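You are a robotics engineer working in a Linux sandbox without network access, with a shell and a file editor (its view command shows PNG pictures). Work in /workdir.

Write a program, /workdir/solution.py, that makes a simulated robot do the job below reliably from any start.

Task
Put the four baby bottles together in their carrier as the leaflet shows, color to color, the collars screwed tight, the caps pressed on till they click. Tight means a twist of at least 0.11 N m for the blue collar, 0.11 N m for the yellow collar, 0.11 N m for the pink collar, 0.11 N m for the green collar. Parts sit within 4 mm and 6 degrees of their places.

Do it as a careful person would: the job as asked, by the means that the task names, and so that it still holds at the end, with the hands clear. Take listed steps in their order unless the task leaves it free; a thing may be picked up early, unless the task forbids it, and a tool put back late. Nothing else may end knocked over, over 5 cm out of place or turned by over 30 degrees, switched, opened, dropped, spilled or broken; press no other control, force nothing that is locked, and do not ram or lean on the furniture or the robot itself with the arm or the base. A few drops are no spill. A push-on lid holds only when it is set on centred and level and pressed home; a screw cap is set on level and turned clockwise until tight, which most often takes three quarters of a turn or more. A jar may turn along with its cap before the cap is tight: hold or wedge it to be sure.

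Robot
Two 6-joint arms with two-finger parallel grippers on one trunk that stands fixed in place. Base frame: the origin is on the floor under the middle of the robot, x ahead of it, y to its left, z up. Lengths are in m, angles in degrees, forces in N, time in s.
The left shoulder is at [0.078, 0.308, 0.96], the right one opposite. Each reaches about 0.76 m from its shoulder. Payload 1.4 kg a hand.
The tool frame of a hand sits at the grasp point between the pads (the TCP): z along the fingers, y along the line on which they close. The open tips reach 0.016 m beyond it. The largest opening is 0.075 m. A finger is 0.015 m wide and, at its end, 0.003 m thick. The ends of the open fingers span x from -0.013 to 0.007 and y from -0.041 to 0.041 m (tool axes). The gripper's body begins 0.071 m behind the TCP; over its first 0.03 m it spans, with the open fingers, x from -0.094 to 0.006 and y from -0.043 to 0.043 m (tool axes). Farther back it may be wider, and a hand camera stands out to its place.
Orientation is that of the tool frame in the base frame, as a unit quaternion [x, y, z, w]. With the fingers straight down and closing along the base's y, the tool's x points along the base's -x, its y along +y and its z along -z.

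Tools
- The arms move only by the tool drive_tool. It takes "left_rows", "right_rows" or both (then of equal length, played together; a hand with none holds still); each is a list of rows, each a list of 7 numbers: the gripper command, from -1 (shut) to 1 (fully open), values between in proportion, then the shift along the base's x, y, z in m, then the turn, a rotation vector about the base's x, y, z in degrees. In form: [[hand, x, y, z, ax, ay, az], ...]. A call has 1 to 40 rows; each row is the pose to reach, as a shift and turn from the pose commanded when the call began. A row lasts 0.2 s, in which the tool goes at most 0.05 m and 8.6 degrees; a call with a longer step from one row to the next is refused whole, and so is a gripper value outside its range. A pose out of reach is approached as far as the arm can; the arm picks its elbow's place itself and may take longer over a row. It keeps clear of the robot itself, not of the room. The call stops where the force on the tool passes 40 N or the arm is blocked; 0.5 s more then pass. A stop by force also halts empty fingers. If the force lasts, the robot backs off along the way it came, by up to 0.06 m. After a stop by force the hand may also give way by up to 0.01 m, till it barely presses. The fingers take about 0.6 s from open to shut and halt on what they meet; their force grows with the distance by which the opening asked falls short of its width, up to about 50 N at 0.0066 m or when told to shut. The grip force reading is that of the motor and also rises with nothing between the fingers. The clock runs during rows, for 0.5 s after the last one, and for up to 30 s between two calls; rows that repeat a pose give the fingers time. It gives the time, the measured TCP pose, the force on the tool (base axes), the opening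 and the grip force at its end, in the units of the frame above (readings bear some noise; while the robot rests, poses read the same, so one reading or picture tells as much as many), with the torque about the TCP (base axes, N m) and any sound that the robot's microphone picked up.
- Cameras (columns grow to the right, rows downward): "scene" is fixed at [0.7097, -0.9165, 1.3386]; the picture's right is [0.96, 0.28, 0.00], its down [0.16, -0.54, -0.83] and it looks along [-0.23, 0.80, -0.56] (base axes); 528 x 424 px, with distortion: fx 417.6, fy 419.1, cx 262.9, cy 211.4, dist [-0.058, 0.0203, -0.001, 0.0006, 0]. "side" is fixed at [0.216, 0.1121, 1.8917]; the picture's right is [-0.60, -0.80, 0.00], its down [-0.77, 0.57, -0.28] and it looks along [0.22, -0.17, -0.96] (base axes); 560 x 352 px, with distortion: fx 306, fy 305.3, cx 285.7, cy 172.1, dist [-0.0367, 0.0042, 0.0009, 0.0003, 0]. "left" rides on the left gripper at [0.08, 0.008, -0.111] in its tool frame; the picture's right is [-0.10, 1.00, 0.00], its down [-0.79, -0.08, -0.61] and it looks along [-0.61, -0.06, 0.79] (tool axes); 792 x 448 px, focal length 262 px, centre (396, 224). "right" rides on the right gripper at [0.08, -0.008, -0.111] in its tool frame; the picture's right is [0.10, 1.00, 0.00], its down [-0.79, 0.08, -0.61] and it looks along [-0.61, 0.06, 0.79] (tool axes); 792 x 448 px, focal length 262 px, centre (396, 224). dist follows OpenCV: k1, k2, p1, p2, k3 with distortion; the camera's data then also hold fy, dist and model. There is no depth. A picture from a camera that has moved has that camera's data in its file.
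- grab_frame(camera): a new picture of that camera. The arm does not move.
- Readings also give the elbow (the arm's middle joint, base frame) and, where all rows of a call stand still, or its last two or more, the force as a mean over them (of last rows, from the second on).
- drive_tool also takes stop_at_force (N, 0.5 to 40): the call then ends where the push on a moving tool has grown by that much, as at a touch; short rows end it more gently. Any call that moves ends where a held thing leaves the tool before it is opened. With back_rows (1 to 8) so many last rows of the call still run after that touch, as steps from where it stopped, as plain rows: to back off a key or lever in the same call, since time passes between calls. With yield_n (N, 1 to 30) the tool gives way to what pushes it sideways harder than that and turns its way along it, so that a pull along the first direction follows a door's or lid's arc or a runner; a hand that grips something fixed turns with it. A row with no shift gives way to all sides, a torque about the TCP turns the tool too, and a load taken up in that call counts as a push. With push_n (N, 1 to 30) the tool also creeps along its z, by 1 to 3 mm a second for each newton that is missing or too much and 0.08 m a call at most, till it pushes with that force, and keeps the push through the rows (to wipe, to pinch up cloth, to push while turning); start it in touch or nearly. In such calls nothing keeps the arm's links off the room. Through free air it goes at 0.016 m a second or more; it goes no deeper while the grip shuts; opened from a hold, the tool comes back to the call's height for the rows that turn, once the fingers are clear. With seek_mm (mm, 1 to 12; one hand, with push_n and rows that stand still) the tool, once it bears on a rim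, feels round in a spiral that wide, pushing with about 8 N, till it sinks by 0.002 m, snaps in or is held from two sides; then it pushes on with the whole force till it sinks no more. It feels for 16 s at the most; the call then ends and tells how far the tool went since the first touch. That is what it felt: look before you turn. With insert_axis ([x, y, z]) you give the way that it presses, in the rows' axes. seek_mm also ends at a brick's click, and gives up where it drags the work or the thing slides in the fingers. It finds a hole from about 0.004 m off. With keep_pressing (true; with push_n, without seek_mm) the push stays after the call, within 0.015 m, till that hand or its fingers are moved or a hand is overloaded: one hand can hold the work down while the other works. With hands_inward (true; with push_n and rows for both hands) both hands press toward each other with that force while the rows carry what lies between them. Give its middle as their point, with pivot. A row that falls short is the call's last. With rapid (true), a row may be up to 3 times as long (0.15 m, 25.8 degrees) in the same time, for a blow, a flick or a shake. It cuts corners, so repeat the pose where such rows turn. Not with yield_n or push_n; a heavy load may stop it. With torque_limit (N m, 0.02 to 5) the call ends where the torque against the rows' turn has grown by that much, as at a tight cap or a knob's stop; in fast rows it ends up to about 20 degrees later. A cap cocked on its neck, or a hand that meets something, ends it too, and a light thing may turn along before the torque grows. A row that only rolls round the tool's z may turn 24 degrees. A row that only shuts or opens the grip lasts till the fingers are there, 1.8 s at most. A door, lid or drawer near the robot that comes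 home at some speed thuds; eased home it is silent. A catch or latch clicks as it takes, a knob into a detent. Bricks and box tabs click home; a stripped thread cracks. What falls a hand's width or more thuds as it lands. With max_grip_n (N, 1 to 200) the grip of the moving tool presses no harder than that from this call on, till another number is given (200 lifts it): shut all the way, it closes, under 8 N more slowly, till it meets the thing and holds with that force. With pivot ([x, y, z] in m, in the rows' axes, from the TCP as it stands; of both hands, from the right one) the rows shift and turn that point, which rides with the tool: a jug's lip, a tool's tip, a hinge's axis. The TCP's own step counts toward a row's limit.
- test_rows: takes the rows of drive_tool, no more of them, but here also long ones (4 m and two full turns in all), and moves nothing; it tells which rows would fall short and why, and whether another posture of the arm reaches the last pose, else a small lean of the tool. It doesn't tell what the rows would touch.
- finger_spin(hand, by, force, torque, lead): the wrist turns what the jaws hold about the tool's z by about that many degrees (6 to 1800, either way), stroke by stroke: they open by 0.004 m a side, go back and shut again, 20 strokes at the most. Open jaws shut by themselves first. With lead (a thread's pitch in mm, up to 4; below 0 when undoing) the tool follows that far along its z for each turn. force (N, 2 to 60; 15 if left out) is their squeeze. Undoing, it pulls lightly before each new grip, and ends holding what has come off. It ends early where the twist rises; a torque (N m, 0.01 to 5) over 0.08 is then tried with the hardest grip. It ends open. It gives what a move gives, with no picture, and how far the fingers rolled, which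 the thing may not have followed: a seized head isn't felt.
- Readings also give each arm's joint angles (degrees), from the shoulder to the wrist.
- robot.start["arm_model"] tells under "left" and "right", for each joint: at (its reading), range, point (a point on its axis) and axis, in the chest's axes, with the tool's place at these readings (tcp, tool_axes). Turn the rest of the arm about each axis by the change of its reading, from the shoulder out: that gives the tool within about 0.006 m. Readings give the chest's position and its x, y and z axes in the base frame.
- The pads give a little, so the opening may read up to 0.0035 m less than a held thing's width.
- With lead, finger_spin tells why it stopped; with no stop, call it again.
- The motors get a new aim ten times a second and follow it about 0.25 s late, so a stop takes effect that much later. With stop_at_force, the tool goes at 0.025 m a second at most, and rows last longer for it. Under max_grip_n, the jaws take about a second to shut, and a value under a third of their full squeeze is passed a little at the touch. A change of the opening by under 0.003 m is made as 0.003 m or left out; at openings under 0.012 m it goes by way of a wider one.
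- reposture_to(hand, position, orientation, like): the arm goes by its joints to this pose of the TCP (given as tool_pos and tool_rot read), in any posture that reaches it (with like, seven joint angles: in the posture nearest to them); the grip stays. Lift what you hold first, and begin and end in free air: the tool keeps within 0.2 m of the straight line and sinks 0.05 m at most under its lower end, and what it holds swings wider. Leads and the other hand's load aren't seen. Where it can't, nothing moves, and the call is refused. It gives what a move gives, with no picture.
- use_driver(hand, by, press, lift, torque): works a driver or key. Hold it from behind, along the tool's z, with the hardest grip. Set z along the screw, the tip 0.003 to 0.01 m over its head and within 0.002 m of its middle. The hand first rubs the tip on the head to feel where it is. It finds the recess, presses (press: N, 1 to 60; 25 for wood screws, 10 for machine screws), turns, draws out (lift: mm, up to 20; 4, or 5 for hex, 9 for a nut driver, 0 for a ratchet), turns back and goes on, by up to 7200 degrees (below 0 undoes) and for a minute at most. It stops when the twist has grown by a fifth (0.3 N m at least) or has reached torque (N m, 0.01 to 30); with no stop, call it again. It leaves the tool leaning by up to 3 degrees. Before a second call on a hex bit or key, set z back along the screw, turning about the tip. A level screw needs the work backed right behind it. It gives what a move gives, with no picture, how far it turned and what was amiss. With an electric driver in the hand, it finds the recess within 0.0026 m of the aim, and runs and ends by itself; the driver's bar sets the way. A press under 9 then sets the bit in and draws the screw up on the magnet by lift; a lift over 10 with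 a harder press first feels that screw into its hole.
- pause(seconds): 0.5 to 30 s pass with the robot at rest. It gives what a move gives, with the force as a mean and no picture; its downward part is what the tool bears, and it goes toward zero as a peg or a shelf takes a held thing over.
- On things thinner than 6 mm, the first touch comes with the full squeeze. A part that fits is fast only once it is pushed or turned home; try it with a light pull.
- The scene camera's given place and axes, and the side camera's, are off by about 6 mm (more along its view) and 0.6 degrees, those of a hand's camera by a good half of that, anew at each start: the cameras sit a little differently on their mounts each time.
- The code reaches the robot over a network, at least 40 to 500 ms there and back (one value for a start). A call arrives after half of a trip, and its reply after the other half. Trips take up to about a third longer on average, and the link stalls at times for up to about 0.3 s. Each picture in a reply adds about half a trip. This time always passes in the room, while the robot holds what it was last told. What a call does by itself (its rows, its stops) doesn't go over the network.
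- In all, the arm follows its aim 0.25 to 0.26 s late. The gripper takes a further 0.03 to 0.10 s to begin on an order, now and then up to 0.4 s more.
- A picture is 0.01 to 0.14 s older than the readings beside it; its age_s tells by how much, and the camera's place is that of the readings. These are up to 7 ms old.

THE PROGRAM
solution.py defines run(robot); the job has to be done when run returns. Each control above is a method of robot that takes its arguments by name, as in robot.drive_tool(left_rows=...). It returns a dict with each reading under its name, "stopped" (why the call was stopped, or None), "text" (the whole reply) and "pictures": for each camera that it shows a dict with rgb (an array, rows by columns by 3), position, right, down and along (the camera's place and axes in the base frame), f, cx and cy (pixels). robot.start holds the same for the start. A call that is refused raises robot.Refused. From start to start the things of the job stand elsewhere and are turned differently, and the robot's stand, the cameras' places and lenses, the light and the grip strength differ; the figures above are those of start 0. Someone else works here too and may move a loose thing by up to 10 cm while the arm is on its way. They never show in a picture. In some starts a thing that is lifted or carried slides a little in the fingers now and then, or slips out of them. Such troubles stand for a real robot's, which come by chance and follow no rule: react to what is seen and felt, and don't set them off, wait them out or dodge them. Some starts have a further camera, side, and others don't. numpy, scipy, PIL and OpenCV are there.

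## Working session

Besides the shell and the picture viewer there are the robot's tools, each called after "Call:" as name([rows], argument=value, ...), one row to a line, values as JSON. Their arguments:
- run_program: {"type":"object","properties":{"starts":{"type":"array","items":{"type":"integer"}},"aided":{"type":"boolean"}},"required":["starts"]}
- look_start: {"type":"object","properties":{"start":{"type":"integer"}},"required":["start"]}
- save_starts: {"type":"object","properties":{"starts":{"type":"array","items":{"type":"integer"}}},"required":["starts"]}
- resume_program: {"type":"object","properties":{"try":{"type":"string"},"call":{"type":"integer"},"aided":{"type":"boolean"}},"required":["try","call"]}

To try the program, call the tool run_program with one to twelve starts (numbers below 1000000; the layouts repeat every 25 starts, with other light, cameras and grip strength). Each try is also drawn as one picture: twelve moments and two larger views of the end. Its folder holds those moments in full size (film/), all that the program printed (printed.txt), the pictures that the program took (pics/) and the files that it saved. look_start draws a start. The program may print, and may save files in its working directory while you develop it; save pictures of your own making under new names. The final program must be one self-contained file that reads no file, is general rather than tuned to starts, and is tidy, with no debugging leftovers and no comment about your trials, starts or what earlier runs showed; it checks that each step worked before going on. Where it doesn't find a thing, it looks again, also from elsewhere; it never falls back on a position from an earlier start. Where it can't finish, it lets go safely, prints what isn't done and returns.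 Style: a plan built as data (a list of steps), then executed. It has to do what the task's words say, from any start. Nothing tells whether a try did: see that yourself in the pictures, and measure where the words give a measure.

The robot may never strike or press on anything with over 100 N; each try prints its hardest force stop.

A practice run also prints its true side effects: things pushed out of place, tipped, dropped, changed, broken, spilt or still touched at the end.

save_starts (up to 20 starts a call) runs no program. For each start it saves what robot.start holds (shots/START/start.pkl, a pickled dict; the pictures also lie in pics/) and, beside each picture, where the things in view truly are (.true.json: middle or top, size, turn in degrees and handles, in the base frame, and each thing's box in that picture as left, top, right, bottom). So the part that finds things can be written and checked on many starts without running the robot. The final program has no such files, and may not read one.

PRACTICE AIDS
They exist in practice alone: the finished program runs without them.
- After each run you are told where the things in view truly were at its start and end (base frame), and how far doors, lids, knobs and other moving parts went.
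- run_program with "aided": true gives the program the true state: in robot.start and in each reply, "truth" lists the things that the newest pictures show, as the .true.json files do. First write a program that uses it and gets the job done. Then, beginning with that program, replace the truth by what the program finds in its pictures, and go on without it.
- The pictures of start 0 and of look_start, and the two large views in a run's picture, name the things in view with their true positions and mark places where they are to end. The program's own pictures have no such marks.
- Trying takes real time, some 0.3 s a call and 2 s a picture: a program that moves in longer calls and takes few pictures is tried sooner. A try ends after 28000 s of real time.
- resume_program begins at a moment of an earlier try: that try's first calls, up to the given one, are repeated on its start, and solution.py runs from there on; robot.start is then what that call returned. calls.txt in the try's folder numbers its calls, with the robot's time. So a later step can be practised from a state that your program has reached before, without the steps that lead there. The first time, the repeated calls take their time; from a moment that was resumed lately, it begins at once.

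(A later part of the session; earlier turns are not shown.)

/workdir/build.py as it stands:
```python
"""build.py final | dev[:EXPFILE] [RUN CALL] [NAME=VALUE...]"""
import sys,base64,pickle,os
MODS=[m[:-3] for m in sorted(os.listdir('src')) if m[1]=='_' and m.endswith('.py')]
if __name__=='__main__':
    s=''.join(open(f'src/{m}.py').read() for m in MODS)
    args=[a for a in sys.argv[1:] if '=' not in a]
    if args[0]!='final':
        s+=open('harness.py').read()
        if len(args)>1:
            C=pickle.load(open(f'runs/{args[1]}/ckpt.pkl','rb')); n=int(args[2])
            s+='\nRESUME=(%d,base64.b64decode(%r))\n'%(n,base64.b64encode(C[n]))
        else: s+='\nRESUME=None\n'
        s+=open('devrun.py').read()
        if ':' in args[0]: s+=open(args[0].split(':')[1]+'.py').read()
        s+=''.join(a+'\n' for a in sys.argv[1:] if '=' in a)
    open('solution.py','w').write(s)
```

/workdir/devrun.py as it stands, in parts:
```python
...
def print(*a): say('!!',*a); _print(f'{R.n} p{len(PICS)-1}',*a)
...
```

```bash
cd /workdir && cat runs/032_start*/detail.txt | grep 'inserted' | awk '{print $5,$6,$7,$8,$9}' | python -c "
import sys,collections,numpy as np
D=collections.defaultdict(list)
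for l in sys.stdin:
    k,o,r,a,t=l.split()
    if o=='True': D[k].append((float(r[4:]),float(a[5:]),float(t[4:])))
for k,v in D.items(): v=np.array(v); print(k,len(v),'tilt',np.sort(v[:,2])[-12:],'rise',np.sort(v[:,0])[-6:],'aside',np.sort(v[:,1])[-5:])"; for s in 149 164 157; do grep -n -B3 -A3 'inserted cap' runs/032_start$s/detail.txt | cut -c1-150 | grep -v lay; done | grep -B3 -A3 'tilt[3-9]\.'
```

```text
bottle 48 tilt [0.9 1.  1.  1.1 1.2 1.3 1.3 1.4 1.5 1.9 2.1 4.8] rise [1.1 1.3 1.5 2.  2.2 2.3] aside [2.8 3.  3.1 3.5 4.7]
tube 48 tilt [1.1 1.1 1.1 1.2 1.3 1.4 1.5 1.7 2.2 2.3 2.5 2.6] rise [3.6 3.6 3.6 6.7 6.9 7.4] aside [ 6.1  6.1  8.1 11.  12.1]
nipple 48 tilt [1.5 1.5 1.6 1.6 1.6 1.6 1.7 1.7 1.8 1.8 2.4 3. ] rise [0.5 0.9 0.9 1.  1.3 2.4] aside [2.3 2.6 2.7 2.8 2.9]
collar 48 tilt [1.6 1.6 1.8 2.4 2.8 2.9 3.1 3.2 3.3 4.2 5.1 6.7] rise [0.7 0.9 1.  2.2 2.3 2.4] aside [1.7 1.9 2.  2.1 2.5]
cap 51 tilt [1.4 1.5 1.8 1.8 1.8 2.7 3.8 4.  4.4 5.4 5.9 7.8] rise [0.3 0.4 0.5 1.5 1.6 2.6] aside [2.7 2.7 2.8 3.2 3.8]
520-760 t1409 p193    slid miss[3.9 1.9 4.2] F[2.1 1.5 4.1]
521-761 t1409 p194    hold pink cap s0.50 n76 p0.93 d[-0.8 -0.4  0. ] a6.8
522-761 t1409 p194    sight pink bottle s0.73 n135 p0.93 d[-0.5 -0.6  0.2] a0.2 T[-1.6  0.   0.9] tilt 0/0
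523:761 t1409 p194    inserted cap True rise0.5 aside2.7 tilt5.9
524-764 t1412 p195    sight pink bottle s0.74 n116 p0.90 d[-0.5  0.3  0.3] a0.1 T[-2.1  0.3  1.2] tilt 0/0
525-764 t1412 p195    sits pink cap True s0.34 n101 miss[0.1 0.5 2. ] a5.6
526-764 t1412 p195 CKPT press cap pink
--
464-690 t1369 p173    slid miss[ 0.2 -0.4  6.6] F[-0.9 -0.2  4. ]
465-692 t1372 p174    hold blue cap s0.57 n74 p0.94 d[-0.5 -0.1  0. ] a3.8 T[0.1 0.5 0.3] tilt 4/4
466-692 t1372 p174    sight blue bottle s0.64 n116 p0.77 d[ 1.5 -2.5 -0.1] a0.4 T[ 0.4  1.1 -0.3] tilt 0/2
467:692 t1372 p174    inserted cap True rise2.6 aside0.5 tilt3.8
468-695 t1376 p175    sight blue bottle s0.66 n108 p0.91 d[-1.7  0.7  0.3] a0.1 T[ 0.7 -0.3  1. ] tilt 0/0
469-695 t1376 p175    sits blue cap True s0.68 n109 miss[ 1.6 -1.4  0.3] a1.4 T[ 0.8 -2.4  1.5] tilt 1/0
470-695 t1376 p175 CKPT press cap blue
--
526-760 t1482 p194    slid miss[2.7 1.4 5. ] F[1.6 0.8 3.9]
527-761 t1482 p195    hold pink cap s0.62 n69 p0.88 d[-0.3  0.   0.3] a8.4
528-761 t1482 p195    sight pink bottle s0.71 n129 p0.99 d[-0.  -0.5  0.2] a0.2 T[-1.4  0.   1.4] tilt 0/0
529:761 t1482 p195    inserted cap True rise1.6 aside1.5 tilt7.8
530-764 t1486 p196    sight pink bottle s0.71 n117 p1.00 d[ 0.3 -0.2 -0.1] a0.1 T[-1.1 -0.1  1.3] tilt 0/0
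531-764 t1486 p196    sits pink cap True s0.34 n100 miss[-0.1 -0.1 -0.5] a3.9
532-764 t1486 p196 CKPT press cap pink
--
449-673 t1523 p167    slid miss[4.5 1.7 4.6] F[2.6 2.8 2.6]
450-674 t1523 p168    hold blue cap s0.57 n84 p0.86 d[-0.2 -0.  -0. ] a5.3 T[-2.  -1.9  0.3] tilt 5/11
451-674 t1523 p168    sight blue bottle s0.71 n140 p1.00 d[ 0.6 -1.1  0.3] a0.2 T[-1.2  0.7  1. ] tilt 0/0
452:674 t1523 p168    inserted cap True rise0.3 aside3.2 tilt4.4
453-677 t1528 p169    sight blue bottle s0.71 n120 p1.00 d[ 0.6 -0.2  0. ] a0.2 T[-0.7  0.6  1. ] tilt 0/0
454-677 t1528 p169    sits blue cap False s0.34 n101 miss[1.6 0.1 1.8] a4.3 T[-6.  -4.1  1.9] tilt 4/10
455-679 t1530 p170    sight blue bottle s0.74 n246 p1.00 d[ 0.   0.1 -0.6] a0.2 T[-0.6  0.6  0.4] tilt 0/0
--
548-825 t1814 p225    slid miss[-0.8 -1.8  2.8] F[0.6 0.7 3.8]
549-826 t1814 p226    hold green cap s0.64 n70 p0.89 d[ 0.  -0.  -0.6] a5.1
550-826 t1814 p226    sight green bottle s0.71 n111 p0.78 d[ 1.1 -1.4  0.4] a0.1 T[-0.5  0.1  1.2] tilt 0/0
551:826 t1814 p226    inserted cap True rise-1.3 aside2.0 tilt5.4
552-829 t1818 p227    sight green bottle s0.64 n118 p0.69 d[-1.7  0.3  0.1] a0.1 T[-1.2  0.5  1.3] tilt 0/0
553-829 t1818 p227    sits green cap True s0.73 n110 miss[ 0.2 -2.8 -0.3] a3.0
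554-829 t1818 p227 CKPT press cap green
```

```bash
cd /workdir && cat runs/032_start*/detail.txt | grep '##' | sed 's/^[0-9]* t[0-9]* p[0-9]* *//' | sed 's/[0-9.]\+/N/g' | sort | uniq -c | sort -rn | head -12; for s in 147 148 151 154; do echo == $s; awk '/CKPT put cap blue/,/CKPT put cap yellow/' runs/032_start$s/detail.txt | cut -c1-150; done; ls runs/032_start147; cat runs/032_start147/printed.txt | tail -20
```

```text
     48 ## heard: snap
      1 ## stopped in row N (left hand): the held thing left the tool; the commanded pose is now the measured one
== 147
666 t1337 p170 CKPT put cap blue
666 t1337 p170   take blue cap right cost0.0 w46 lean0 at[ 469.8 -446.   774. ] tilt0 lane[ 0.  0. 48.] open62
669 t1344 p171    sight blue cap s0.73 n112 p1.01 d[-0.3  0.6  0.4] a0.2 T[-0.5  0.6  0.4] tilt 0/0
672 t1350 p171    slid miss[-0.4  0.5 -0.4] F[-0.2  1.5  0.9]
673 t1352 p171    shut 44.2 f11.0 z778.9
675 t1354 p172    hold blue cap s0.66 n70 p0.93 d[-2.4 -0.3  2. ] a0.6 T[ 0.9  1.1 -1.1] tilt 1/1
675 t1354 p172   lay blue cap at[ 317.2 -155.7  872. ]
677 t1358 p173    hold blue cap s0.64 n69 p0.89 d[-0.5  0.1  2.5] a0.2 T[-0.4 -0.  -1.5] tilt 1/1
677 t1358 p173    sight blue bottle s0.64 n164 p0.80 d[0.1 0.7 0.3] a0.2 T[-0.2 -0.4  0.1] tilt 0/0
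679 t1360 p174    hold blue cap s0.66 n78 p0.93 d[ 1.1 -0.1 -0.7] a0.9 T[-2.  -1.7  0.3] tilt 1/0
679 t1360 p174    sight blue bottle s0.73 n119 p0.98 d[ 0.5 -0.2  0.6] a0.2 T[ 0.3 -0.6  0.7] tilt 0/0
682 t1366 p174    slid miss[-1.4 -0.9  3.3] F[0.6 0.6 5.1]
683 t1366 p175    hold blue cap s0.66 n79 p0.93 d[-0.1 -0.   0.4] a0.4 T[-0.9 -1.9  1.2] tilt 0/0
683 t1366 p175    sight blue bottle s0.73 n115 p0.95 d[ 0.7 -0.5  0.1] a0.4 T[ 1.  -0.1  0.8] tilt 0/0
683 t1366 p175    inserted cap True rise-0.3 aside2.1 tilt0.7
684 t1368 p175    ## heard: snap
686 t1370 p176    sight blue bottle s0.73 n117 p0.80 d[-2.   0.3  0.3] a0.2 T[-1.   0.2  1.1] tilt 0/0
686 t1370 p176    sits blue cap True s0.76 n112 miss[-0.2  1.1 -0.5] a0.8 T[-2.4 -1.1  0.7] tilt 1/0
686 t1370 p176 CKPT press cap blue
688 t1372 p177    sight blue bottle s0.65 n234 p0.83 d[ 0.8 -0.6  0. ] a0.4 T[-0.2 -0.4  1.1] tilt 0/0
690 t1377 p177    slid miss[0.7 0.8 0. ] F[-0.5 -0.6  1.4]
691 t1379 p177    bear [ -0.  -0. -22.] F[ 1.   1.5 20.5] Mz0.02 d[ 1.4  1.1 -5.3]
692 t1381 p177    bear [ -0.  -0. -31.] F[-0.1  0.7 27. ] Mz0.01 d[-0.2  0.2 -7.8]
693 t1383 p177    bear [-0. -0. -0.] F[ 0.1  1.7 -0.4] Mz0.00 d[ 0.5 -0.9 -3. ]
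695 t1385 p178    sight blue bottle s0.67 n238 p0.88 d[-0.5 -0.3 -0.2] a0.6 T[-0.7 -0.8  0.9] tilt 1/0
695 t1385 p178    sits blue cap False s0.78 n112 miss[-1.1  1.6  3. ] a3.6 T[-3.2 -2.5  2. ] tilt 3/0
697 t1387 p179    sight blue bottle s0.69 n475 p0.88 d[ 0.3 -0.2 -0.4] a0.7 T[-0.4 -0.9  0.5] tilt 1/0
697 t1387 p179    sits blue cap False s0.73 n220 miss[-1.1  1.7  3.2] a3.3 T[-3.1 -2.7  1.7] tilt 3/0
699 t1390 p180    sight blue bottle s0.71 n697 p0.98 d[ 0.3  0.5 -1.1] a0.7 T[-0.  -0.5 -0.6] tilt 1/0
699 t1390 p180    sits blue cap True s0.72 n323 miss[0.1 0.1 1.4] a0.3 T[-1.1 -1.1 -1.1] tilt 1/0
699 t1390 p180 CKPT put cap yellow
== 148
689 t1373 p172 CKPT put cap blue
689 t1373 p172   take blue cap right cost0.1 w46 lean23 at[ 321.4 -472.4  774. ] tilt0 lane[ 0.  0. 48.] open62
691 t1377 p173    sight blue cap s0.73 n100 p1.00 d[-0.2  0.5 -1.1] a0.3 T[-0.8  1.1 -1.1] tilt 0/0
694 t1382 p173    slid miss[0.8 0.9 0.2] F[-0.2 -0.7  1.1]
695 t1385 p173    shut 44.3 f7.7 z781.8
697 t1387 p174    hold blue cap s0.76 n72 p0.94 d[-1.8 -0.4  2.4] a0.2 T[-0.6 -0.6 -3.5] tilt 0/1
697 t1387 p174   lay blue cap at[382.4  74.2 871.1]
699 t1393 p175    hold blue cap s0.76 n72 p0.94 d[-1.   0.1  1.4] a0.2 T[-1.3  0.4 -2.5] tilt 1/1
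699 t1393 p175    sight blue bottle s0.64 n244 p1.01 d[-0.7  0.2  0.2] a0.5 T[-1.5  0.3 -0.9] tilt 0/0
701 t1395 p176    hold blue cap s0.73 n77 p0.94 d[ 0.1 -0.   0.1] a0.2 T[-1.7  0.3 -2. ] tilt 0/1
701 t1395 p176    sight blue bottle s0.72 n126 p1.00 d[-0.3 -0.1  0.1] a0.1 T[-1.8  0.2 -0.8] tilt 0/0
704 t1400 p176    slid miss[3.2 0.8 3.8] F[1.5 3.  4.4]
705 t1400 p177    hold blue cap s0.78 n73 p0.93 d[ 0.7 -0.1 -0.5] a2.1 T[-2.3 -2.4 -0.7] tilt 2/2
705 t1400 p177    sight blue bottle s0.66 n115 p0.98 d[2.6 1.  1.2] a0.4 T[-0.2  0.2 -0.6] tilt 0/2
705 t1400 p177    inserted cap True rise-1.2 aside1.5 tilt1.2
708 t1404 p178    sight blue bottle s0.67 n138 p0.98 d[-2.3 -1.4 -0.2] a0.2 T[-1.5 -0.2  0.2] tilt 0/0
708 t1404 p178    sits blue cap True s0.74 n101 miss[ 0.8 -0.3 -1.3] a0.7 T[-2.3 -0.9 -1. ] tilt 1/0
708 t1404 p178 CKPT press cap blue
711 t1412 p179    sight blue bottle s0.67 n238 p0.88 d[0.3 1.1 0.4] a0.5 T[-1.2  0.9  0.5] tilt 1/0
714 t1418 p179    slid miss[-0.5 -0.8 -0.2] F[ 3.9 -2.2  0.6]
715 t1420 p179    ## heard: snap
715 t1420 p179    bear [ -0.  -0. -22.] F[-0.8  0.1 18.7] Mz-0.03 d[-1.5  0.6 -6.5]
716 t1422 p179    bear [-0. -0. -0.] F[ 4.3 -2.5  2. ] Mz-0.04 d[-1.6 -0.6 -3.2]
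718 t1424 p180    sight blue bottle s0.65 n234 p0.88 d[ 0.7  0.6 -0.8] a0.7 T[-0.5  1.5 -0.3] tilt 1/0
718 t1424 p180    sits blue cap True s0.69 n112 miss[-0.5 -2.2  2.6] a3.5 T[-3.4  2.9  2.4] tilt 3/0
718 t1424 p180 CKPT put cap yellow
== 151
689 t1472 p175 CKPT put cap blue
689 t1472 p175   take blue cap right cost0.0 w46 lean0 at[ 337.6 -512.3  765. ] tilt0 lane[ 0.  0. 48.] open62
691 t1477 p176    sight blue cap s0.76 n112 p1.01 d[-0.9 -0.2  0.5] a0.1 T[-2.3 -1.6  0.5] tilt 0/0
694 t1484 p176    slid miss[1.4 0.7 0.2] F[0.7 0.9 1.7]
696 t1488 p176    shut 44.2 f9.0 z772.1
698 t1490 p177    hold blue cap s0.72 n72 p0.94 d[-0.4  0.2  1.7] a0.9 T[-0.9 -1.1 -2.5] tilt 0/0
698 t1490 p177   lay blue cap at[ 300.5 -154.2  872.6]
700 t1496 p178    hold blue cap s0.66 n71 p0.79 d[-0.7  0.   1. ] a0.2 T[-0.4 -0.7 -1.2] tilt 1/1
700 t1496 p178    sight blue bottle s0.63 n172 p1.01 d[ 0.3 -0.4  0.3] a0.1 T[-2.  -0.8  0.8] tilt 0/0
702 t1499 p179    hold blue cap s0.65 n75 p0.83 d[ 1.5  0.  -1.5] a0.4 T[-2.1 -0.6  1.4] tilt 1/0
702 t1499 p179    sight blue bottle s0.69 n120 p0.85 d[0.3 0.5 0.9] a0.1 T[-1.7 -0.3  1.7] tilt 0/0
705 t1505 p179    slid miss[-0.1 -0.6  2. ] F[-2.3 -1.   2.7]
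706 t1505 p180    hold blue cap s0.63 n78 p0.78 d[ 1.  -0.3 -1. ] a0.7 T[-2.3 -1.1  1.7] tilt 1/0
706 t1505 p180    sight blue bottle s0.75 n117 p1.01 d[ 1.  -0.6  0.1] a0.1 T[-0.7  0.1  1.8] tilt 0/0
706 t1505 p180    inserted cap True rise-2.2 aside1.6 tilt1.1
707 t1507 p180    ## heard: snap
709 t1510 p181    sight blue bottle s0.66 n127 p1.01 d[-0.7 -1.2  0.2] a0.1 T[-1.4 -1.1  2. ] tilt 0/0
709 t1510 p181    sits blue cap True s0.73 n108 miss[-1.3  2.  -0.6] a3.1 T[-3.6 -2.5  1.6] tilt 3/0
709 t1510 p181 CKPT press cap blue
711 t1512 p182    sight blue bottle s0.66 n232 p0.94 d[ 0.4  0.  -0.8] a0.5 T[-1.  -1.1  1.3] tilt 1/0
714 t1518 p182    slid miss[-0.2 -0.1  0.7] F[4.1 0.3 1.2]
715 t1521 p182    bear [ -0.  -0. -22.] F[ 0.4 -0.6 20.5] Mz0.04 d[-0.2  0.9 -3.6]
716 t1523 p182    bear [ -0.  -0. -31.] F[ 0.2 -0.1 27.7] Mz0.05 d[-1.7 -0.4 -6.8]
717 t1525 p182    bear [-0. -0. -0.] F[ 0.  -0.9 -1.6] Mz0.02 d[-1.9 -0.1 -1.9]
719 t1527 p183    sight blue bottle s0.63 n237 p0.88 d[-0.7  0.5 -0.2] a0.5 T[-1.6 -0.6  1.1] tilt 1/0
719 t1527 p183    sits blue cap True s0.83 n112 miss[-1.1  1.7  2.7] a3.5 T[-4.2 -1.4  2. ] tilt 3/0
719 t1527 p183 CKPT put cap yellow
== 154
679 t1323 p172 CKPT put cap blue
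679 t1323 p172   take blue cap right cost0.0 w46 lean7 at[ 374.2 -446.2  774. ] tilt0 lane[ 0.  0. 48.] open62
681 t1327 p173    sight blue cap s0.73 n105 p0.94 d[ 1.1 -1.8 -0.7] a0.2 T[ 0.3 -1.  -0.7] tilt 0/0
683 t1331 p173    slid miss[-0.8  1.2 -0.8] F[-2.7  1.   2.4]
684 t1333 p173    shut 43.8 f10.9 z778.6
686 t1335 p174    hold blue cap s0.65 n68 p0.94 d[-2.2 -0.   2.9] a0.6 T[ 1.7 -1.8 -2.9] tilt 1/1
686 t1335 p174   lay blue cap at[276.4  42.5 871.7]
688 t1341 p175    hold blue cap s0.66 n67 p0.84 d[-0.9  0.1  1.3] a0.3 T[ 0.4  0.3 -2. ] tilt 1/0
688 t1341 p175    sight blue bottle s0.62 n188 p1.01 d[-0.1 -0.2  0.2] a0.2 T[ 0.  -0.4 -0.2] tilt 0/0
690 t1344 p176    hold blue cap s0.64 n71 p0.83 d[ 0.9 -0.  -0.8] a0.3 T[ 0.2 -1.5  0.1] tilt 1/1
690 t1344 p176    sight blue bottle s0.71 n114 p1.01 d[ 0.5  0.3 -0.2] a0.2 T[ 0.5 -0.1 -0.3] tilt 0/0
693 t1349 p176    slid miss[-0.9 -0.5  3.5] F[-0.2  0.6  5.6]
694 t1349 p177    hold blue cap s0.62 n72 p0.89 d[ 0.7 -0.  -0.4] a0.3 T[-0.3 -1.9  0.2] tilt 1/0
694 t1349 p177    sight blue bottle s0.70 n107 p1.01 d[ 0.4 -0.  -0.2] a0.2 T[ 0.9 -0.1 -0.5] tilt 0/0
694 t1349 p177    inserted cap True rise-0.6 aside2.3 tilt0.5
695 t1351 p177    ## heard: snap
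697 t1353 p178    sight blue bottle s0.71 n114 p1.01 d[-1.2 -0.3  0.5] a0.1 T[-0.2 -0.4 -0. ] tilt 0/0
697 t1353 p178    sits blue cap True s0.66 n104 miss[ 0.1 -2.1  0.4] a1.0 T[-1.5 -2.1  0.5] tilt 1/0
697 t1353 p178 CKPT press cap blue
699 t1356 p179    sight blue bottle s0.68 n224 p1.01 d[-0.  -0.2 -0.1] a0.6 T[-0.3 -0.6 -0.2] tilt 1/0
702 t1362 p179    slid miss[-0.  -0.8 -0.2] F[2.  4.4 1.9]
703 t1364 p179    bear [ -0.  -0. -22.] F[-0.1 -0.1 19.6] Mz-0.02 d[-2.9 -0.6 -5. ]
704 t1366 p179    bear [ -0.  -0. -31.] F[ 0.7  1.  27.9] Mz0.02 d[-4.8 -1.9 -9. ]
705 t1368 p179    bear [-0. -0. -0.] F[-0.3 -1.7  0.3] Mz-0.01 d[-0.9 -2.1 -0.6]
707 t1370 p180    sight blue bottle s0.67 n221 p1.01 d[ 0.4 -0.6  0. ] a0.5 T[ 0.1 -1.2 -0.2] tilt 1/0
707 t1370 p180    sits blue cap True s0.73 n112 miss[ 0.  -0.5  2.5] a0.4 T[-0.8 -2.1  0.4] tilt 0/0
707 t1370 p180 CKPT put cap yellow
calls.txt
ckpt.pkl
detail.txt
film
film.png
log.pkl
pics
printed.txt
solution.py
201 p68 Could not put the pink tube: the teal tube is not where it was.
804 p211 All four bottles are put together.
calls 804 t1581 cpu 109
```

```bash
cd /workdir && cat src/c_calib.py src/d_shapes.py
```

```text
# ---------------------------------------------------------------- self-calibration from the survey

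ARM_PRIOR = np.r_[np.array([0.4, 0.4, 0.6, 3, 1.5, 2]) * DEG,
                  np.repeat([3.2 * MM, 0.25 * DEG, 1 * MM, 0.25 * DEG], 3)]
VIEW_PRIOR = np.repeat([0.2 * MM, 0.05 * DEG], 3)


def keypoints(view):
    """Pixels, descriptors and pixel noise of features, found in a stereographic projection."""
    def to_pixels(points):
        flat = (points - [460, 324]) / 420
        widening = 1 / np.maximum(1 - (flat ** 2).sum(-1, keepdims=True) / 4, 0.05)
        return flat * widening * view.focal + view.centre

    lookup = to_pixels(np.stack(np.meshgrid(np.arange(920), np.arange(648)), -1)).astype(np.float32)
    grey = cv2.remap(cv2.cvtColor(view.rgb, cv2.COLOR_RGB2GRAY), lookup, None, cv2.INTER_CUBIC,
                     borderMode=cv2.BORDER_REPLICATE)
    free = cv2.remap(1 - own_hand_mask(view, margin=14), lookup, None, cv2.INTER_NEAREST)
    sift = cv2.SIFT_create(1800, contrastThreshold=0.01, enable_precise_upscale=True)
    points, words = sift.detectAndCompute(grey, cv2.erode(free, np.ones((5, 5))))
    if len(points) < 2:
        return np.zeros((2, 2)), np.zeros((2, 128), np.float32), np.ones(2)
    return (to_pixels(np.array([p.pt for p in points])), np.sqrt(words / words.sum(1, keepdims=True)),
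            np.array([np.hypot(0.4, 0.06 * p.size) for p in points]))


def matching(view_a, keys_a, view_b, keys_b):
    """Index pairs of features that look alike and agree on one motion between the views."""
    alike = keys_a[1] @ keys_b[1].T
    a, b = np.arange(len(alike)), alike.argmax(1)
    best, mutual = alike[a, b], alike.argmax(0)[b] == a
    alike[a, b] = 0
    keep = mutual & (1 - best < 0.6 * (1 - alike.max(1)))
    a, b = a[keep], b[keep]
    across = unit(np.cross(view_a.rays(keys_a[0][a]), view_b.eye - view_a.eye))
    keep = np.abs((across * view_b.rays(keys_b[0][b])).sum(1)) < 0.3
    a, b = a[keep], b[keep]
    if len(a) < 14:
        return []
    inliers = cv2.findEssentialMat((keys_a[0][a] - view_a.centre) / view_a.focal,
                                   (keys_b[0][b] - view_b.centre) / view_b.focal,
                                   np.eye(3), cv2.RANSAC, 0.99, 1.0 / view_a.focal)[1]
    if inliers is None or inliers.sum() < 12:
        return []
    return zip(a[inliers[:, 0] > 0], b[inliers[:, 0] > 0])


def nearest_point(eyes, rays):
    """The point nearest to a bundle of rays."""
    across = np.eye(3) - rays[:, :, None] * rays[:, None, :]
    return np.linalg.solve(across.sum(0) + 1e-9 * np.eye(3), np.einsum("nij,nj->i", across, eyes))


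def feature_tracks(views):
    """Scene points, and their sightings as rows of view, point, column, row and noise."""
    keys = [keypoints(view) for view in views]
    groups = DisjointSet()
    for i, j in combinations(range(len(views)), 2):
        for a, b in matching(views[i], keys[i], views[j], keys[j]):
            groups.add((i, a))
            groups.add((j, b))
            groups.merge((i, a), (j, b))
    points, sightings = [], []
    for track in map(sorted, groups.subsets()):
        eyes = np.array([views[i].eye for i, _ in track])
        rays = np.array([views[i].rays(keys[i][0][k]) for i, k in track])
        if len(dict(track)) < len(track) or (rays @ rays.T).min() > np.cos(8 * DEG):
            continue
        point = nearest_point(eyes, rays)
        if ((point - eyes) * rays).sum(1).min() > 0.08 and point[0] > 0.15 and point @ point < 6:
            sightings += [(i, len(points), *keys[i][0][k], keys[i][2][k]) for i, k in track]
            points.append(point)
    if len(points) < 100:
        raise Failed("the survey shows too little to calibrate the arms")
    return np.array(points), np.array(sightings)


def pose_sensitivity(view):
    """Shift and turn of a camera for each of its arm's errors (see Arm.set_errors)."""
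    arm = view.arm
    points, axes = joint_lines(arm.root, view.angles + arm.offset)
    middle_points, middle_axes = joint_lines(arm.root, arm.middle_angles + arm.offset)
    moves = np.cross(axes, view.eye - points) - np.cross(middle_axes, arm.middle - middle_points)
    foot = np.eye(6)
    foot[:3, 3:] = -skew(view.eye - arm.middle)
    return np.c_[np.c_[moves, axes].T, np.kron(np.eye(2), view.pose[:3, :3]), foot]


def pixel_sensitivity(poses, points):
    """Points in the picture plane, and their change with a shift of the points."""
    local = np.einsum("...ji,...j->...i", poses[..., :3, :3], points - poses[..., :3, 3])
    depth = np.maximum(local[..., 2:], 0.01)
    flat = local[..., :2] / depth
    slopes = np.concatenate([np.broadcast_to(np.eye(2), flat.shape + (2,)), -flat[..., None]], -1)
    return flat, slopes / depth[..., None] @ np.swapaxes(poses[..., :3, :3], -1, -2)


def calibrate(arms, views):
    """Bundle adjustment for the arms' joint offsets, camera mounts and feet; returns the scene points."""
    points, sightings = feature_tracks(views)
    seen_in, seen = sightings[:, 0].astype(int), sightings[:, 1].astype(int)
    focal = np.array([view.focal for view in views])[seen_in, None]
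    target = (sightings[:, 2:4] - np.array([view.centre for view in views])[seen_in]) / focal
    count, shared = len(views), 18 * len(arms)
    prior = np.r_[np.tile(ARM_PRIOR, len(arms)), np.tile(VIEW_PRIOR, count)] ** -2.0
    values = np.zeros(len(prior))
    for step in range(45):
        basis = np.c_[np.zeros((6 * count, shared)), np.eye(6 * count)]
        for i, view in enumerate(views):
            first = 18 * arms.index(view.arm)
            basis[6 * i:6 * i + 6, first:first + 18] = pose_sensitivity(view)
        poses = np.array([view.pose for view in views])[seen_in]
        flat, by_point = pixel_sensitivity(poses, points[seen])
        miss = (flat - target) * focal / sightings[:, 4:]
        size = np.linalg.norm(miss, axis=1, keepdims=True)
        weight = 1 / np.sqrt(1 + (size / max(1.0, 30 * 0.8 ** step)) ** 2)
        miss, by_point = miss * weight, by_point * (weight * focal / sightings[:, 4:])[..., None]
        by_pose = np.concatenate([-by_point, by_point @ skew(points[seen] - poses[:, :3, 3])], 2)
        point_block = np.tile(np.eye(3), (len(points), 1, 1))
        point_pull, pose_pull = np.zeros((len(points), 3)), np.zeros((count, 6))
        pose_block, mixed = np.zeros((count, 6, 6)), np.zeros((len(points), count, 6, 3))
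        np.add.at(point_block, seen, by_point.transpose(0, 2, 1) @ by_point)
        np.add.at(pose_block, seen_in, by_pose.transpose(0, 2, 1) @ by_pose)
        np.add.at(point_pull, seen, np.einsum("nki,nk->ni", by_point, miss))
        np.add.at(pose_pull, seen_in, np.einsum("nki,nk->ni", by_pose, miss))
        mixed[seen, seen_in] = by_pose.transpose(0, 2, 1) @ by_point
        mixed, spread = mixed.reshape(len(points), -1, 3), np.linalg.inv(point_block)
        carried = mixed @ spread
        normal = block_diag(*pose_block) - np.tensordot(carried, mixed, ([0, 2], [0, 2]))
        pull = pose_pull.ravel() - np.einsum("nij,nj->i", carried, point_pull)
        normal = basis.T @ normal @ basis + np.diag(prior)
        change = -np.linalg.solve(normal, basis.T @ pull + prior * values)
        points -= np.einsum("nij,nj->ni", spread, point_pull + (basis @ change) @ mixed)
        values += change
        for arm, own in zip(arms, values[:shared].reshape(-1, 18)):
            arm.set_errors(own)
        for view, own in zip(views, values[shared:].reshape(-1, 6)):
            view.pose = nudged(view.arm.camera_at(view.angles), own[:3], own[3:])
    if np.median(size) > 1.5:
        raise Failed("the arms' calibration does not fit the survey")
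    return points[np.bincount(seen, size[:, 0] < 1.5, len(points)) >= 3]


# ---------------------------------------------------------------- solid shapes

class Lathe:
    """A body of revolution about z. Its section runs from the bottom over the outside to the top,
    as rows of radius, height (mm) and whether that ring shows as an edge."""

    CELL = 0.5 * MM
    RIM = 0.065

    def __init__(self, section):
        section = np.array(section, float)
        self.corners, self.shows = section[:, :2] * MM, section[:, 2] > 0
        self.radius, self.height = self.corners.max(0)
        self.middle = np.array([0, 0, self.height / 2])
        self.reach = np.hypot(self.radius, self.height / 2)
        steps = np.roll(self.corners, -1, 0) - self.corners
        self.normals = unit(steps[:, ::-1] * [1, -1])
        counts = np.ceil(np.linalg.norm(steps, axis=1) / (3 * MM)).astype(int)
        counts[(self.corners[:, 0] == 0) & (steps[:, 0] == 0)] = 0
        self.face = np.repeat(np.arange(len(steps)), counts)
        share = np.concatenate([(np.arange(n) + 0.5) / max(n, 1) for n in counts])
        self.skin = self.corners[self.face] + share[:, None] * steps[self.face]
        grid = np.stack(np.meshgrid(np.arange(0, self.radius + self.RIM, self.CELL),
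                                    np.arange(-self.RIM, self.height + self.RIM, self.CELL),
                                    indexing="ij"), -1)
        offsets, steps = grid[:, :, None] - self.corners[counts > 0], steps[counts > 0]
        along = np.clip((offsets * steps).sum(-1) / (steps ** 2).sum(-1), 0, 1)
        self.field = np.linalg.norm(offsets - along[..., None] * steps, axis=-1).min(-1)
        inside = np.zeros(self.field.shape, np.uint8)
        polygon = (self.corners + [0, self.RIM])[:, ::-1] / self.CELL
        cv2.fillPoly(inside, [np.round(16 * polygon).astype(np.int32)], 1, shift=4)
        self.field[inside > 0] *= -1

    def distance(self, points):
        i = np.hypot(points[..., 0], points[..., 1]) / self.CELL + 0.5
        j = (points[..., 2] + self.RIM) / self.CELL + 0.5
        rows, columns = self.field.shape
        return self.field[np.minimum(i, rows - 1).astype(int), np.clip(j, 0, columns - 1).astype(int)]

    @staticmethod
    def spun(section, angle):
        """Points of the section, turned about the axis."""
        return np.stack(np.broadcast_arrays(section[..., 0] * np.cos(angle),
                                            section[..., 0] * np.sin(angle), section[..., 1]), -1)

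    @cache
    def surface(self, spacing):
        """Points spread over the surface, and their normals."""
        points, normals = [], []
        for k in range(0, len(self.skin), max(1, round(spacing / (3 * MM)))):
            angles = np.linspace(0, 2 * np.pi, int(6.3 * self.skin[k, 0] / spacing) + 2, endpoint=False) + k
            points.append(self.spun(self.skin[k], angles))
            normals.append(self.spun(self.normals[self.face[k]], angles))
        return np.concatenate(points), np.concatenate(normals)

    def contour(self, eye):
        """Points and directions of the edges and outlines that face an eye."""
        angle = np.linspace(0, 2 * np.pi, 40, endpoint=False)[:, None]
        rings = self.spun(self.corners, angle)
        facing = [((eye - rings) * self.spun(normals, angle)).sum(-1) > 0
                  for normals in (self.normals, np.roll(self.normals, 1, 0))]
        shown = (facing[0] != facing[1]) | (facing[0] & self.shows)
        shown &= (self.corners[:, 0] > 10 * MM) | (np.arange(40)[:, None] % 2 == 0)
        rings = rings[shown & (self.corners[:, 0] > 0)]
        points, directions = [rings], [unit(np.cross(UP, rings))]
        normals = self.normals[self.face]
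        cosine = ((self.skin - [0, eye[2]]) * normals).sum(1) / (
            normals[:, 0] * np.hypot(eye[0], eye[1]) + 1e-12)
        limb = np.abs(cosine) < 1
        for side in (-1, 1):
            angle = np.arctan2(eye[1], eye[0]) + side * np.arccos(cosine[limb])
            points.append(self.spun(self.skin[limb], angle))
            directions.append(self.spun(normals[limb, ::-1] * [-1, 1], angle))
        return np.concatenate(points), np.concatenate(directions)


class Tray:
    """A rectangular plate (mm) with a row of like bodies standing on it."""

    def __init__(self, size, body=None, places=()):
        self.half = np.array(size) * MM / 2
        self.body, self.places = body, np.reshape(places, (-1, 3)) * MM
        self.middle = self.half * UP
        self.reach = np.linalg.norm(self.half)
        corners = np.array([[-1, -1, 2], [1, -1, 2], [1, 1, 2], [-1, 1, 2]]) * self.half
        steps = np.roll(corners, -1, 0) - corners
        counts = (np.linalg.norm(steps, axis=1) / (6 * MM)).astype(int)
        self.rim = np.concatenate([corner + step * (np.arange(n)[:, None] + 0.5) / n
                                   for corner, step, n in zip(corners, steps, counts)])
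        self.along = np.repeat(unit(steps), counts, 0)

    def distance(self, points):
        beyond = np.abs(points - self.middle) - self.half
        out = np.linalg.norm(np.maximum(beyond, 0), axis=-1) + np.minimum(beyond.max(-1), 0)
        for place in self.places:
            out = np.minimum(out, self.body.distance(points - place))
        return out

    @cache
    def surface(self, spacing):
        x, y = (np.linspace(-h, h, int(2 * h / spacing) + 2) for h in self.half[:2] - 2 * MM)
        top = np.stack(np.meshgrid(x, y, 2 * self.half[2]), -1).reshape(-1, 3)
        points, normals = [top, self.rim], [np.tile(UP, (len(top), 1)), np.cross(self.along, UP)]
        for place in self.places:
            more = self.body.surface(min(spacing, 7 * MM))
            points.append(more[0] + place)
            normals.append(more[1])
        return np.concatenate(points), np.concatenate(normals)

    def contour(self, eye):
        near = ((eye - self.rim) * np.cross(self.along, UP)).sum(1) > 0
        points, directions = [self.rim, self.rim[near] * [1, 1, 0]], [self.along, self.along[near]]
        for place in self.places:
            more = self.body.contour(eye - place)
            points.append(more[0] + place)
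            directions.append(more[1])
        return np.concatenate(points), np.concatenate(directions)


WELL = Lathe([(27.5, 0, 0), (31.7, 0, 0), (31.7, 17, 1), (31.7, 27, 1), (31.5, 30, 1), (28.5, 30, 1), (27.5, 27, 0)])
SHAPES = {
    "bottle": Lathe([(0, 0, 0), (24.3, 0, 0), (25.9, 1.4, 1), (26.4, 67.6, 1), (26.4, 86.2, 1), (25.7, 90.3, 0),
                     (23.3, 96.4, 0), (18.7, 103.1, 0), (18.5, 117.7, 1), (16.2, 117.7, 1), (16.1, 20, 0), (0, 20, 0)]),
    "tube": Lathe([(0, 0, 0), (3.8, 0, 1), (3.8, 68.3, 0), (8.8, 79.7, 0), (14.3, 91.7, 0), (14.2, 99.2, 0),
                   (18, 99.3, 1), (18.1, 101.6, 1), (9.8, 101.6, 0), (9.8, 111.8, 1), (8, 114, 1), (0, 114, 0)]),
    "nipple": Lathe([(0, 0, 0), (17.8, 0, 1), (18.1, 2.5, 1), (13.9, 2.6, 1), (14.05, 10.2, 0), (12.7, 17.2, 0),
                     (8.45, 23.5, 0), (5.4, 28.4, 0), (5.4, 37.6, 0), (3.5, 41, 0), (0, 42, 0)]),
    "collar": Lathe([(19.4, 0, 1), (24.25, 0, 1), (24.25, 12.2, 0), (21.3, 13.1, 0), (21.6, 17.1, 0), (21.1, 18.8, 1),
                     (14.2, 18.8, 1), (14.2, 17, 0), (19.4, 17, 0)]),
    "cap": Lathe([(21.8, 0, 1), (23.55, 0, 1), (22.75, 20, 0), (21.15, 40, 0), (19.1, 45.4, 0), (17.6, 47.6, 1),
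                  (0, 50, 0), (0, 44, 0), (16.8, 42, 0)]),
    "well": WELL,
    "carrier": Tray((330, 90, 6), WELL, [(x, 0, 6) for x in (-123, -41, 41, 123)]),
    "board": Tray((320, 240, 9)),
    "leaflet": Tray((420, 300, 2)),
    "peg": Lathe([(0, 0, 0), (9, 0, 0), (9, 45, 1), (4.5, 45, 1), (4.5, 2, 0), (0, 2, 0)]),
}
PEG_PLACES = shift(np.array([-113, -38, 38, 113]) * MM, -74 * MM, 9 * MM)
PARTS = ("bottle", "tube", "nipple", "collar", "cap")


@dataclass(eq=False)
class Thing:
    """A part or a piece of the workplace, with its pose (origin at the middle of its foot)."""
    kind: str
    colour: str
    pose: np.ndarray = None
    worth: float = 0.0
    clicked: bool = False

    @property
    def shape(self):
        return SHAPES[self.kind]

    @property
    def middle(self):
        return apply(self.pose, self.shape.middle)

    @property
    def tilt(self):
        return angle_between(self.pose[:3, 2], UP)

    def __str__(self):
        return f"{self.colour} {self.kind}"


# ---------------------------------------------------------------- the hand (tool axes)

def block(*levels):
    """Corners of a convex block, from levels of z, x from, x to, y from and y to (mm)."""
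    return MM * np.array([(x, y, level[0]) for level in levels for x in level[1:3] for y in level[3:]])


FINGER = (block((16.5, -5.5, 6.3, 0, 2.5), (-12, -30, 6.3, 0, 8)),
          block((-12, -30, 6.3, 0, 8), (-38, -54, 6.3, 0, 19)),
          block((-38, -54, 6.3, 0, 19), (-52, -88, 6.3, 0, 24), (-70, -88, 6.3, 0, 24)))
PALM = (block((-62, -94, 6.3, -38, 38), (-88, -94, 6.3, -44, 44)),
        block((-88, -96, -14, -30, 30), (-195, -74, -14, -30, 30)))
LENS = (block((-106, 70, 101, -19, 19), (-136, 70, 101, -19, 19)),
        block((-119, -14, 70, -12, 12), (-127, -14, 70, -12, 12)))
BLOCK_PLANES = [np.unique(ConvexHull(corners).equations.round(6), axis=0) for corners in FINGER + PALM]


def hand_hides(view, points, margin=2 * MM):
    """Whether the hand lies between its own camera and the points."""
    eye, ends = view.arm.mount[:3, 3], apply(invert(view.tool), points)
    hidden = np.zeros(len(points), bool)
    for k, planes in enumerate(BLOCK_PLANES):
        for side in (-1, 1) if k < len(FINGER) else (1,):
            normals = planes[:, :3] * [1, side, 1]
            room = margin - planes[:, 3] + planes[:, 1] * view.opening / 2 * (k < len(FINGER))
            room, rate = room - normals @ eye, (ends - eye) @ normals.T + 1e-12
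            enter = np.where(rate < 0, room / rate, 0).max(1)
            hidden |= enter < np.where(rate > 0, room / rate, 1).min(1).clip(max=1)
    return hidden


def own_hand_mask(view, margin):
    """The pixels that the camera's own hand covers, and so many more around them."""
    mask = np.zeros(view.rgb.shape[:2], np.uint8)
    fingers = [(corners + [0, view.opening / 2, 0]) * [1, side, 1] for corners in FINGER for side in (-1, 1)]
    for corners in fingers + list(PALM):
        pixels = view.project(apply(view.tool, corners)).clip(-5000, 5000)
        cv2.fillConvexPoly(mask, cv2.convexHull(np.round(pixels).astype(np.int32)), 1)
    return cv2.dilate(mask, np.ones((2 * margin + 1, 2 * margin + 1), np.uint8))
```

```bash
cd /workdir && python build.py final && awk 'length>120{print FILENAME":"FNR": "length}' src/[a-k]_*.py; python -m pyflakes solution.py 2>&1 | head; python - <<'EOF'
import ast,re
s=open('/workdir/solution.py').read(); t=ast.parse(s)
names=set()
for n in ast.walk(t):
    if isinstance(n,(ast.FunctionDef,ast.ClassDef)): names.add(n.name)
    if isinstance(n,(ast.Import,ast.ImportFrom)): names|={a.asname or a.name for a in n.names}
    if isinstance(n,ast.Assign):
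        for x in ast.walk(n.targets[0]):
            if isinstance(x,ast.Name) and isinstance(x.ctx,ast.Store): names.add(x.id)
            if isinstance(x,ast.Attribute) and isinstance(x.ctx,ast.Store): names.add(x.attr)
for n in sorted(names):
    if len(re.findall(r'\b'+n+r'\b',s))<2: print('unused',n)
for n in ast.walk(t):
    if isinstance(n,ast.FunctionDef):
        used={x.id for x in ast.walk(n) if isinstance(x,ast.Name) and isinstance(x.ctx,ast.Load)}
        u=[a.arg for a in n.args.args if a.arg not in used and a.arg!='self']+[x.id for x in ast.walk(n) if isinstance(x,ast.Name) and isinstance(x.ctx,ast.Store) and x.id not in used and x.id!='_']
        if u: print(n.name,u)
EOF
wc solution.py; cat harness.py
```

```text
src/f_search.py:168: 121
src/f_search.py:216: 121
src/f_search.py:287: 124
src/g_plan.py:14: 126
src/h_moves.py:162: 121
src/h_moves.py:238: 121
src/i_world.py:33: 122
src/j_skills.py:55: 123
python3.13: No module named pyflakes
unused LENS
explore ['kind', 'colour']
fetch ['kind', 'colour']
screw ['kind']
inspect ['kind']
  2500  15786 129117 solution.py

# ---- dev harness
import pickle,time,io,zlib,base64
np.set_printoptions(precision=1,suppress=True,linewidth=170)
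PICS=[];REPLIES=[];CKPT={};DETAIL=[]
def dumps(obj):
    G=globals()
    class P(pickle.Pickler):
        def persistent_id(s,o):
            if type(o).__name__ in('Spy','FakeRobot','Robot'): return 'ROBOT'
            if isinstance(o,type) and G.get(o.__name__) is o and o.__module__==Thing.__module__: return o.__name__
    b=io.BytesIO(); P(b).dump(obj); return zlib.compress(b.getvalue(),1)
def loads(data,robot):
    G=globals()
    class U(pickle.Unpickler):
        def persistent_load(s,n): return robot if n=='ROBOT' else G[n]
    return U(io.BytesIO(zlib.decompress(data))).load()
```

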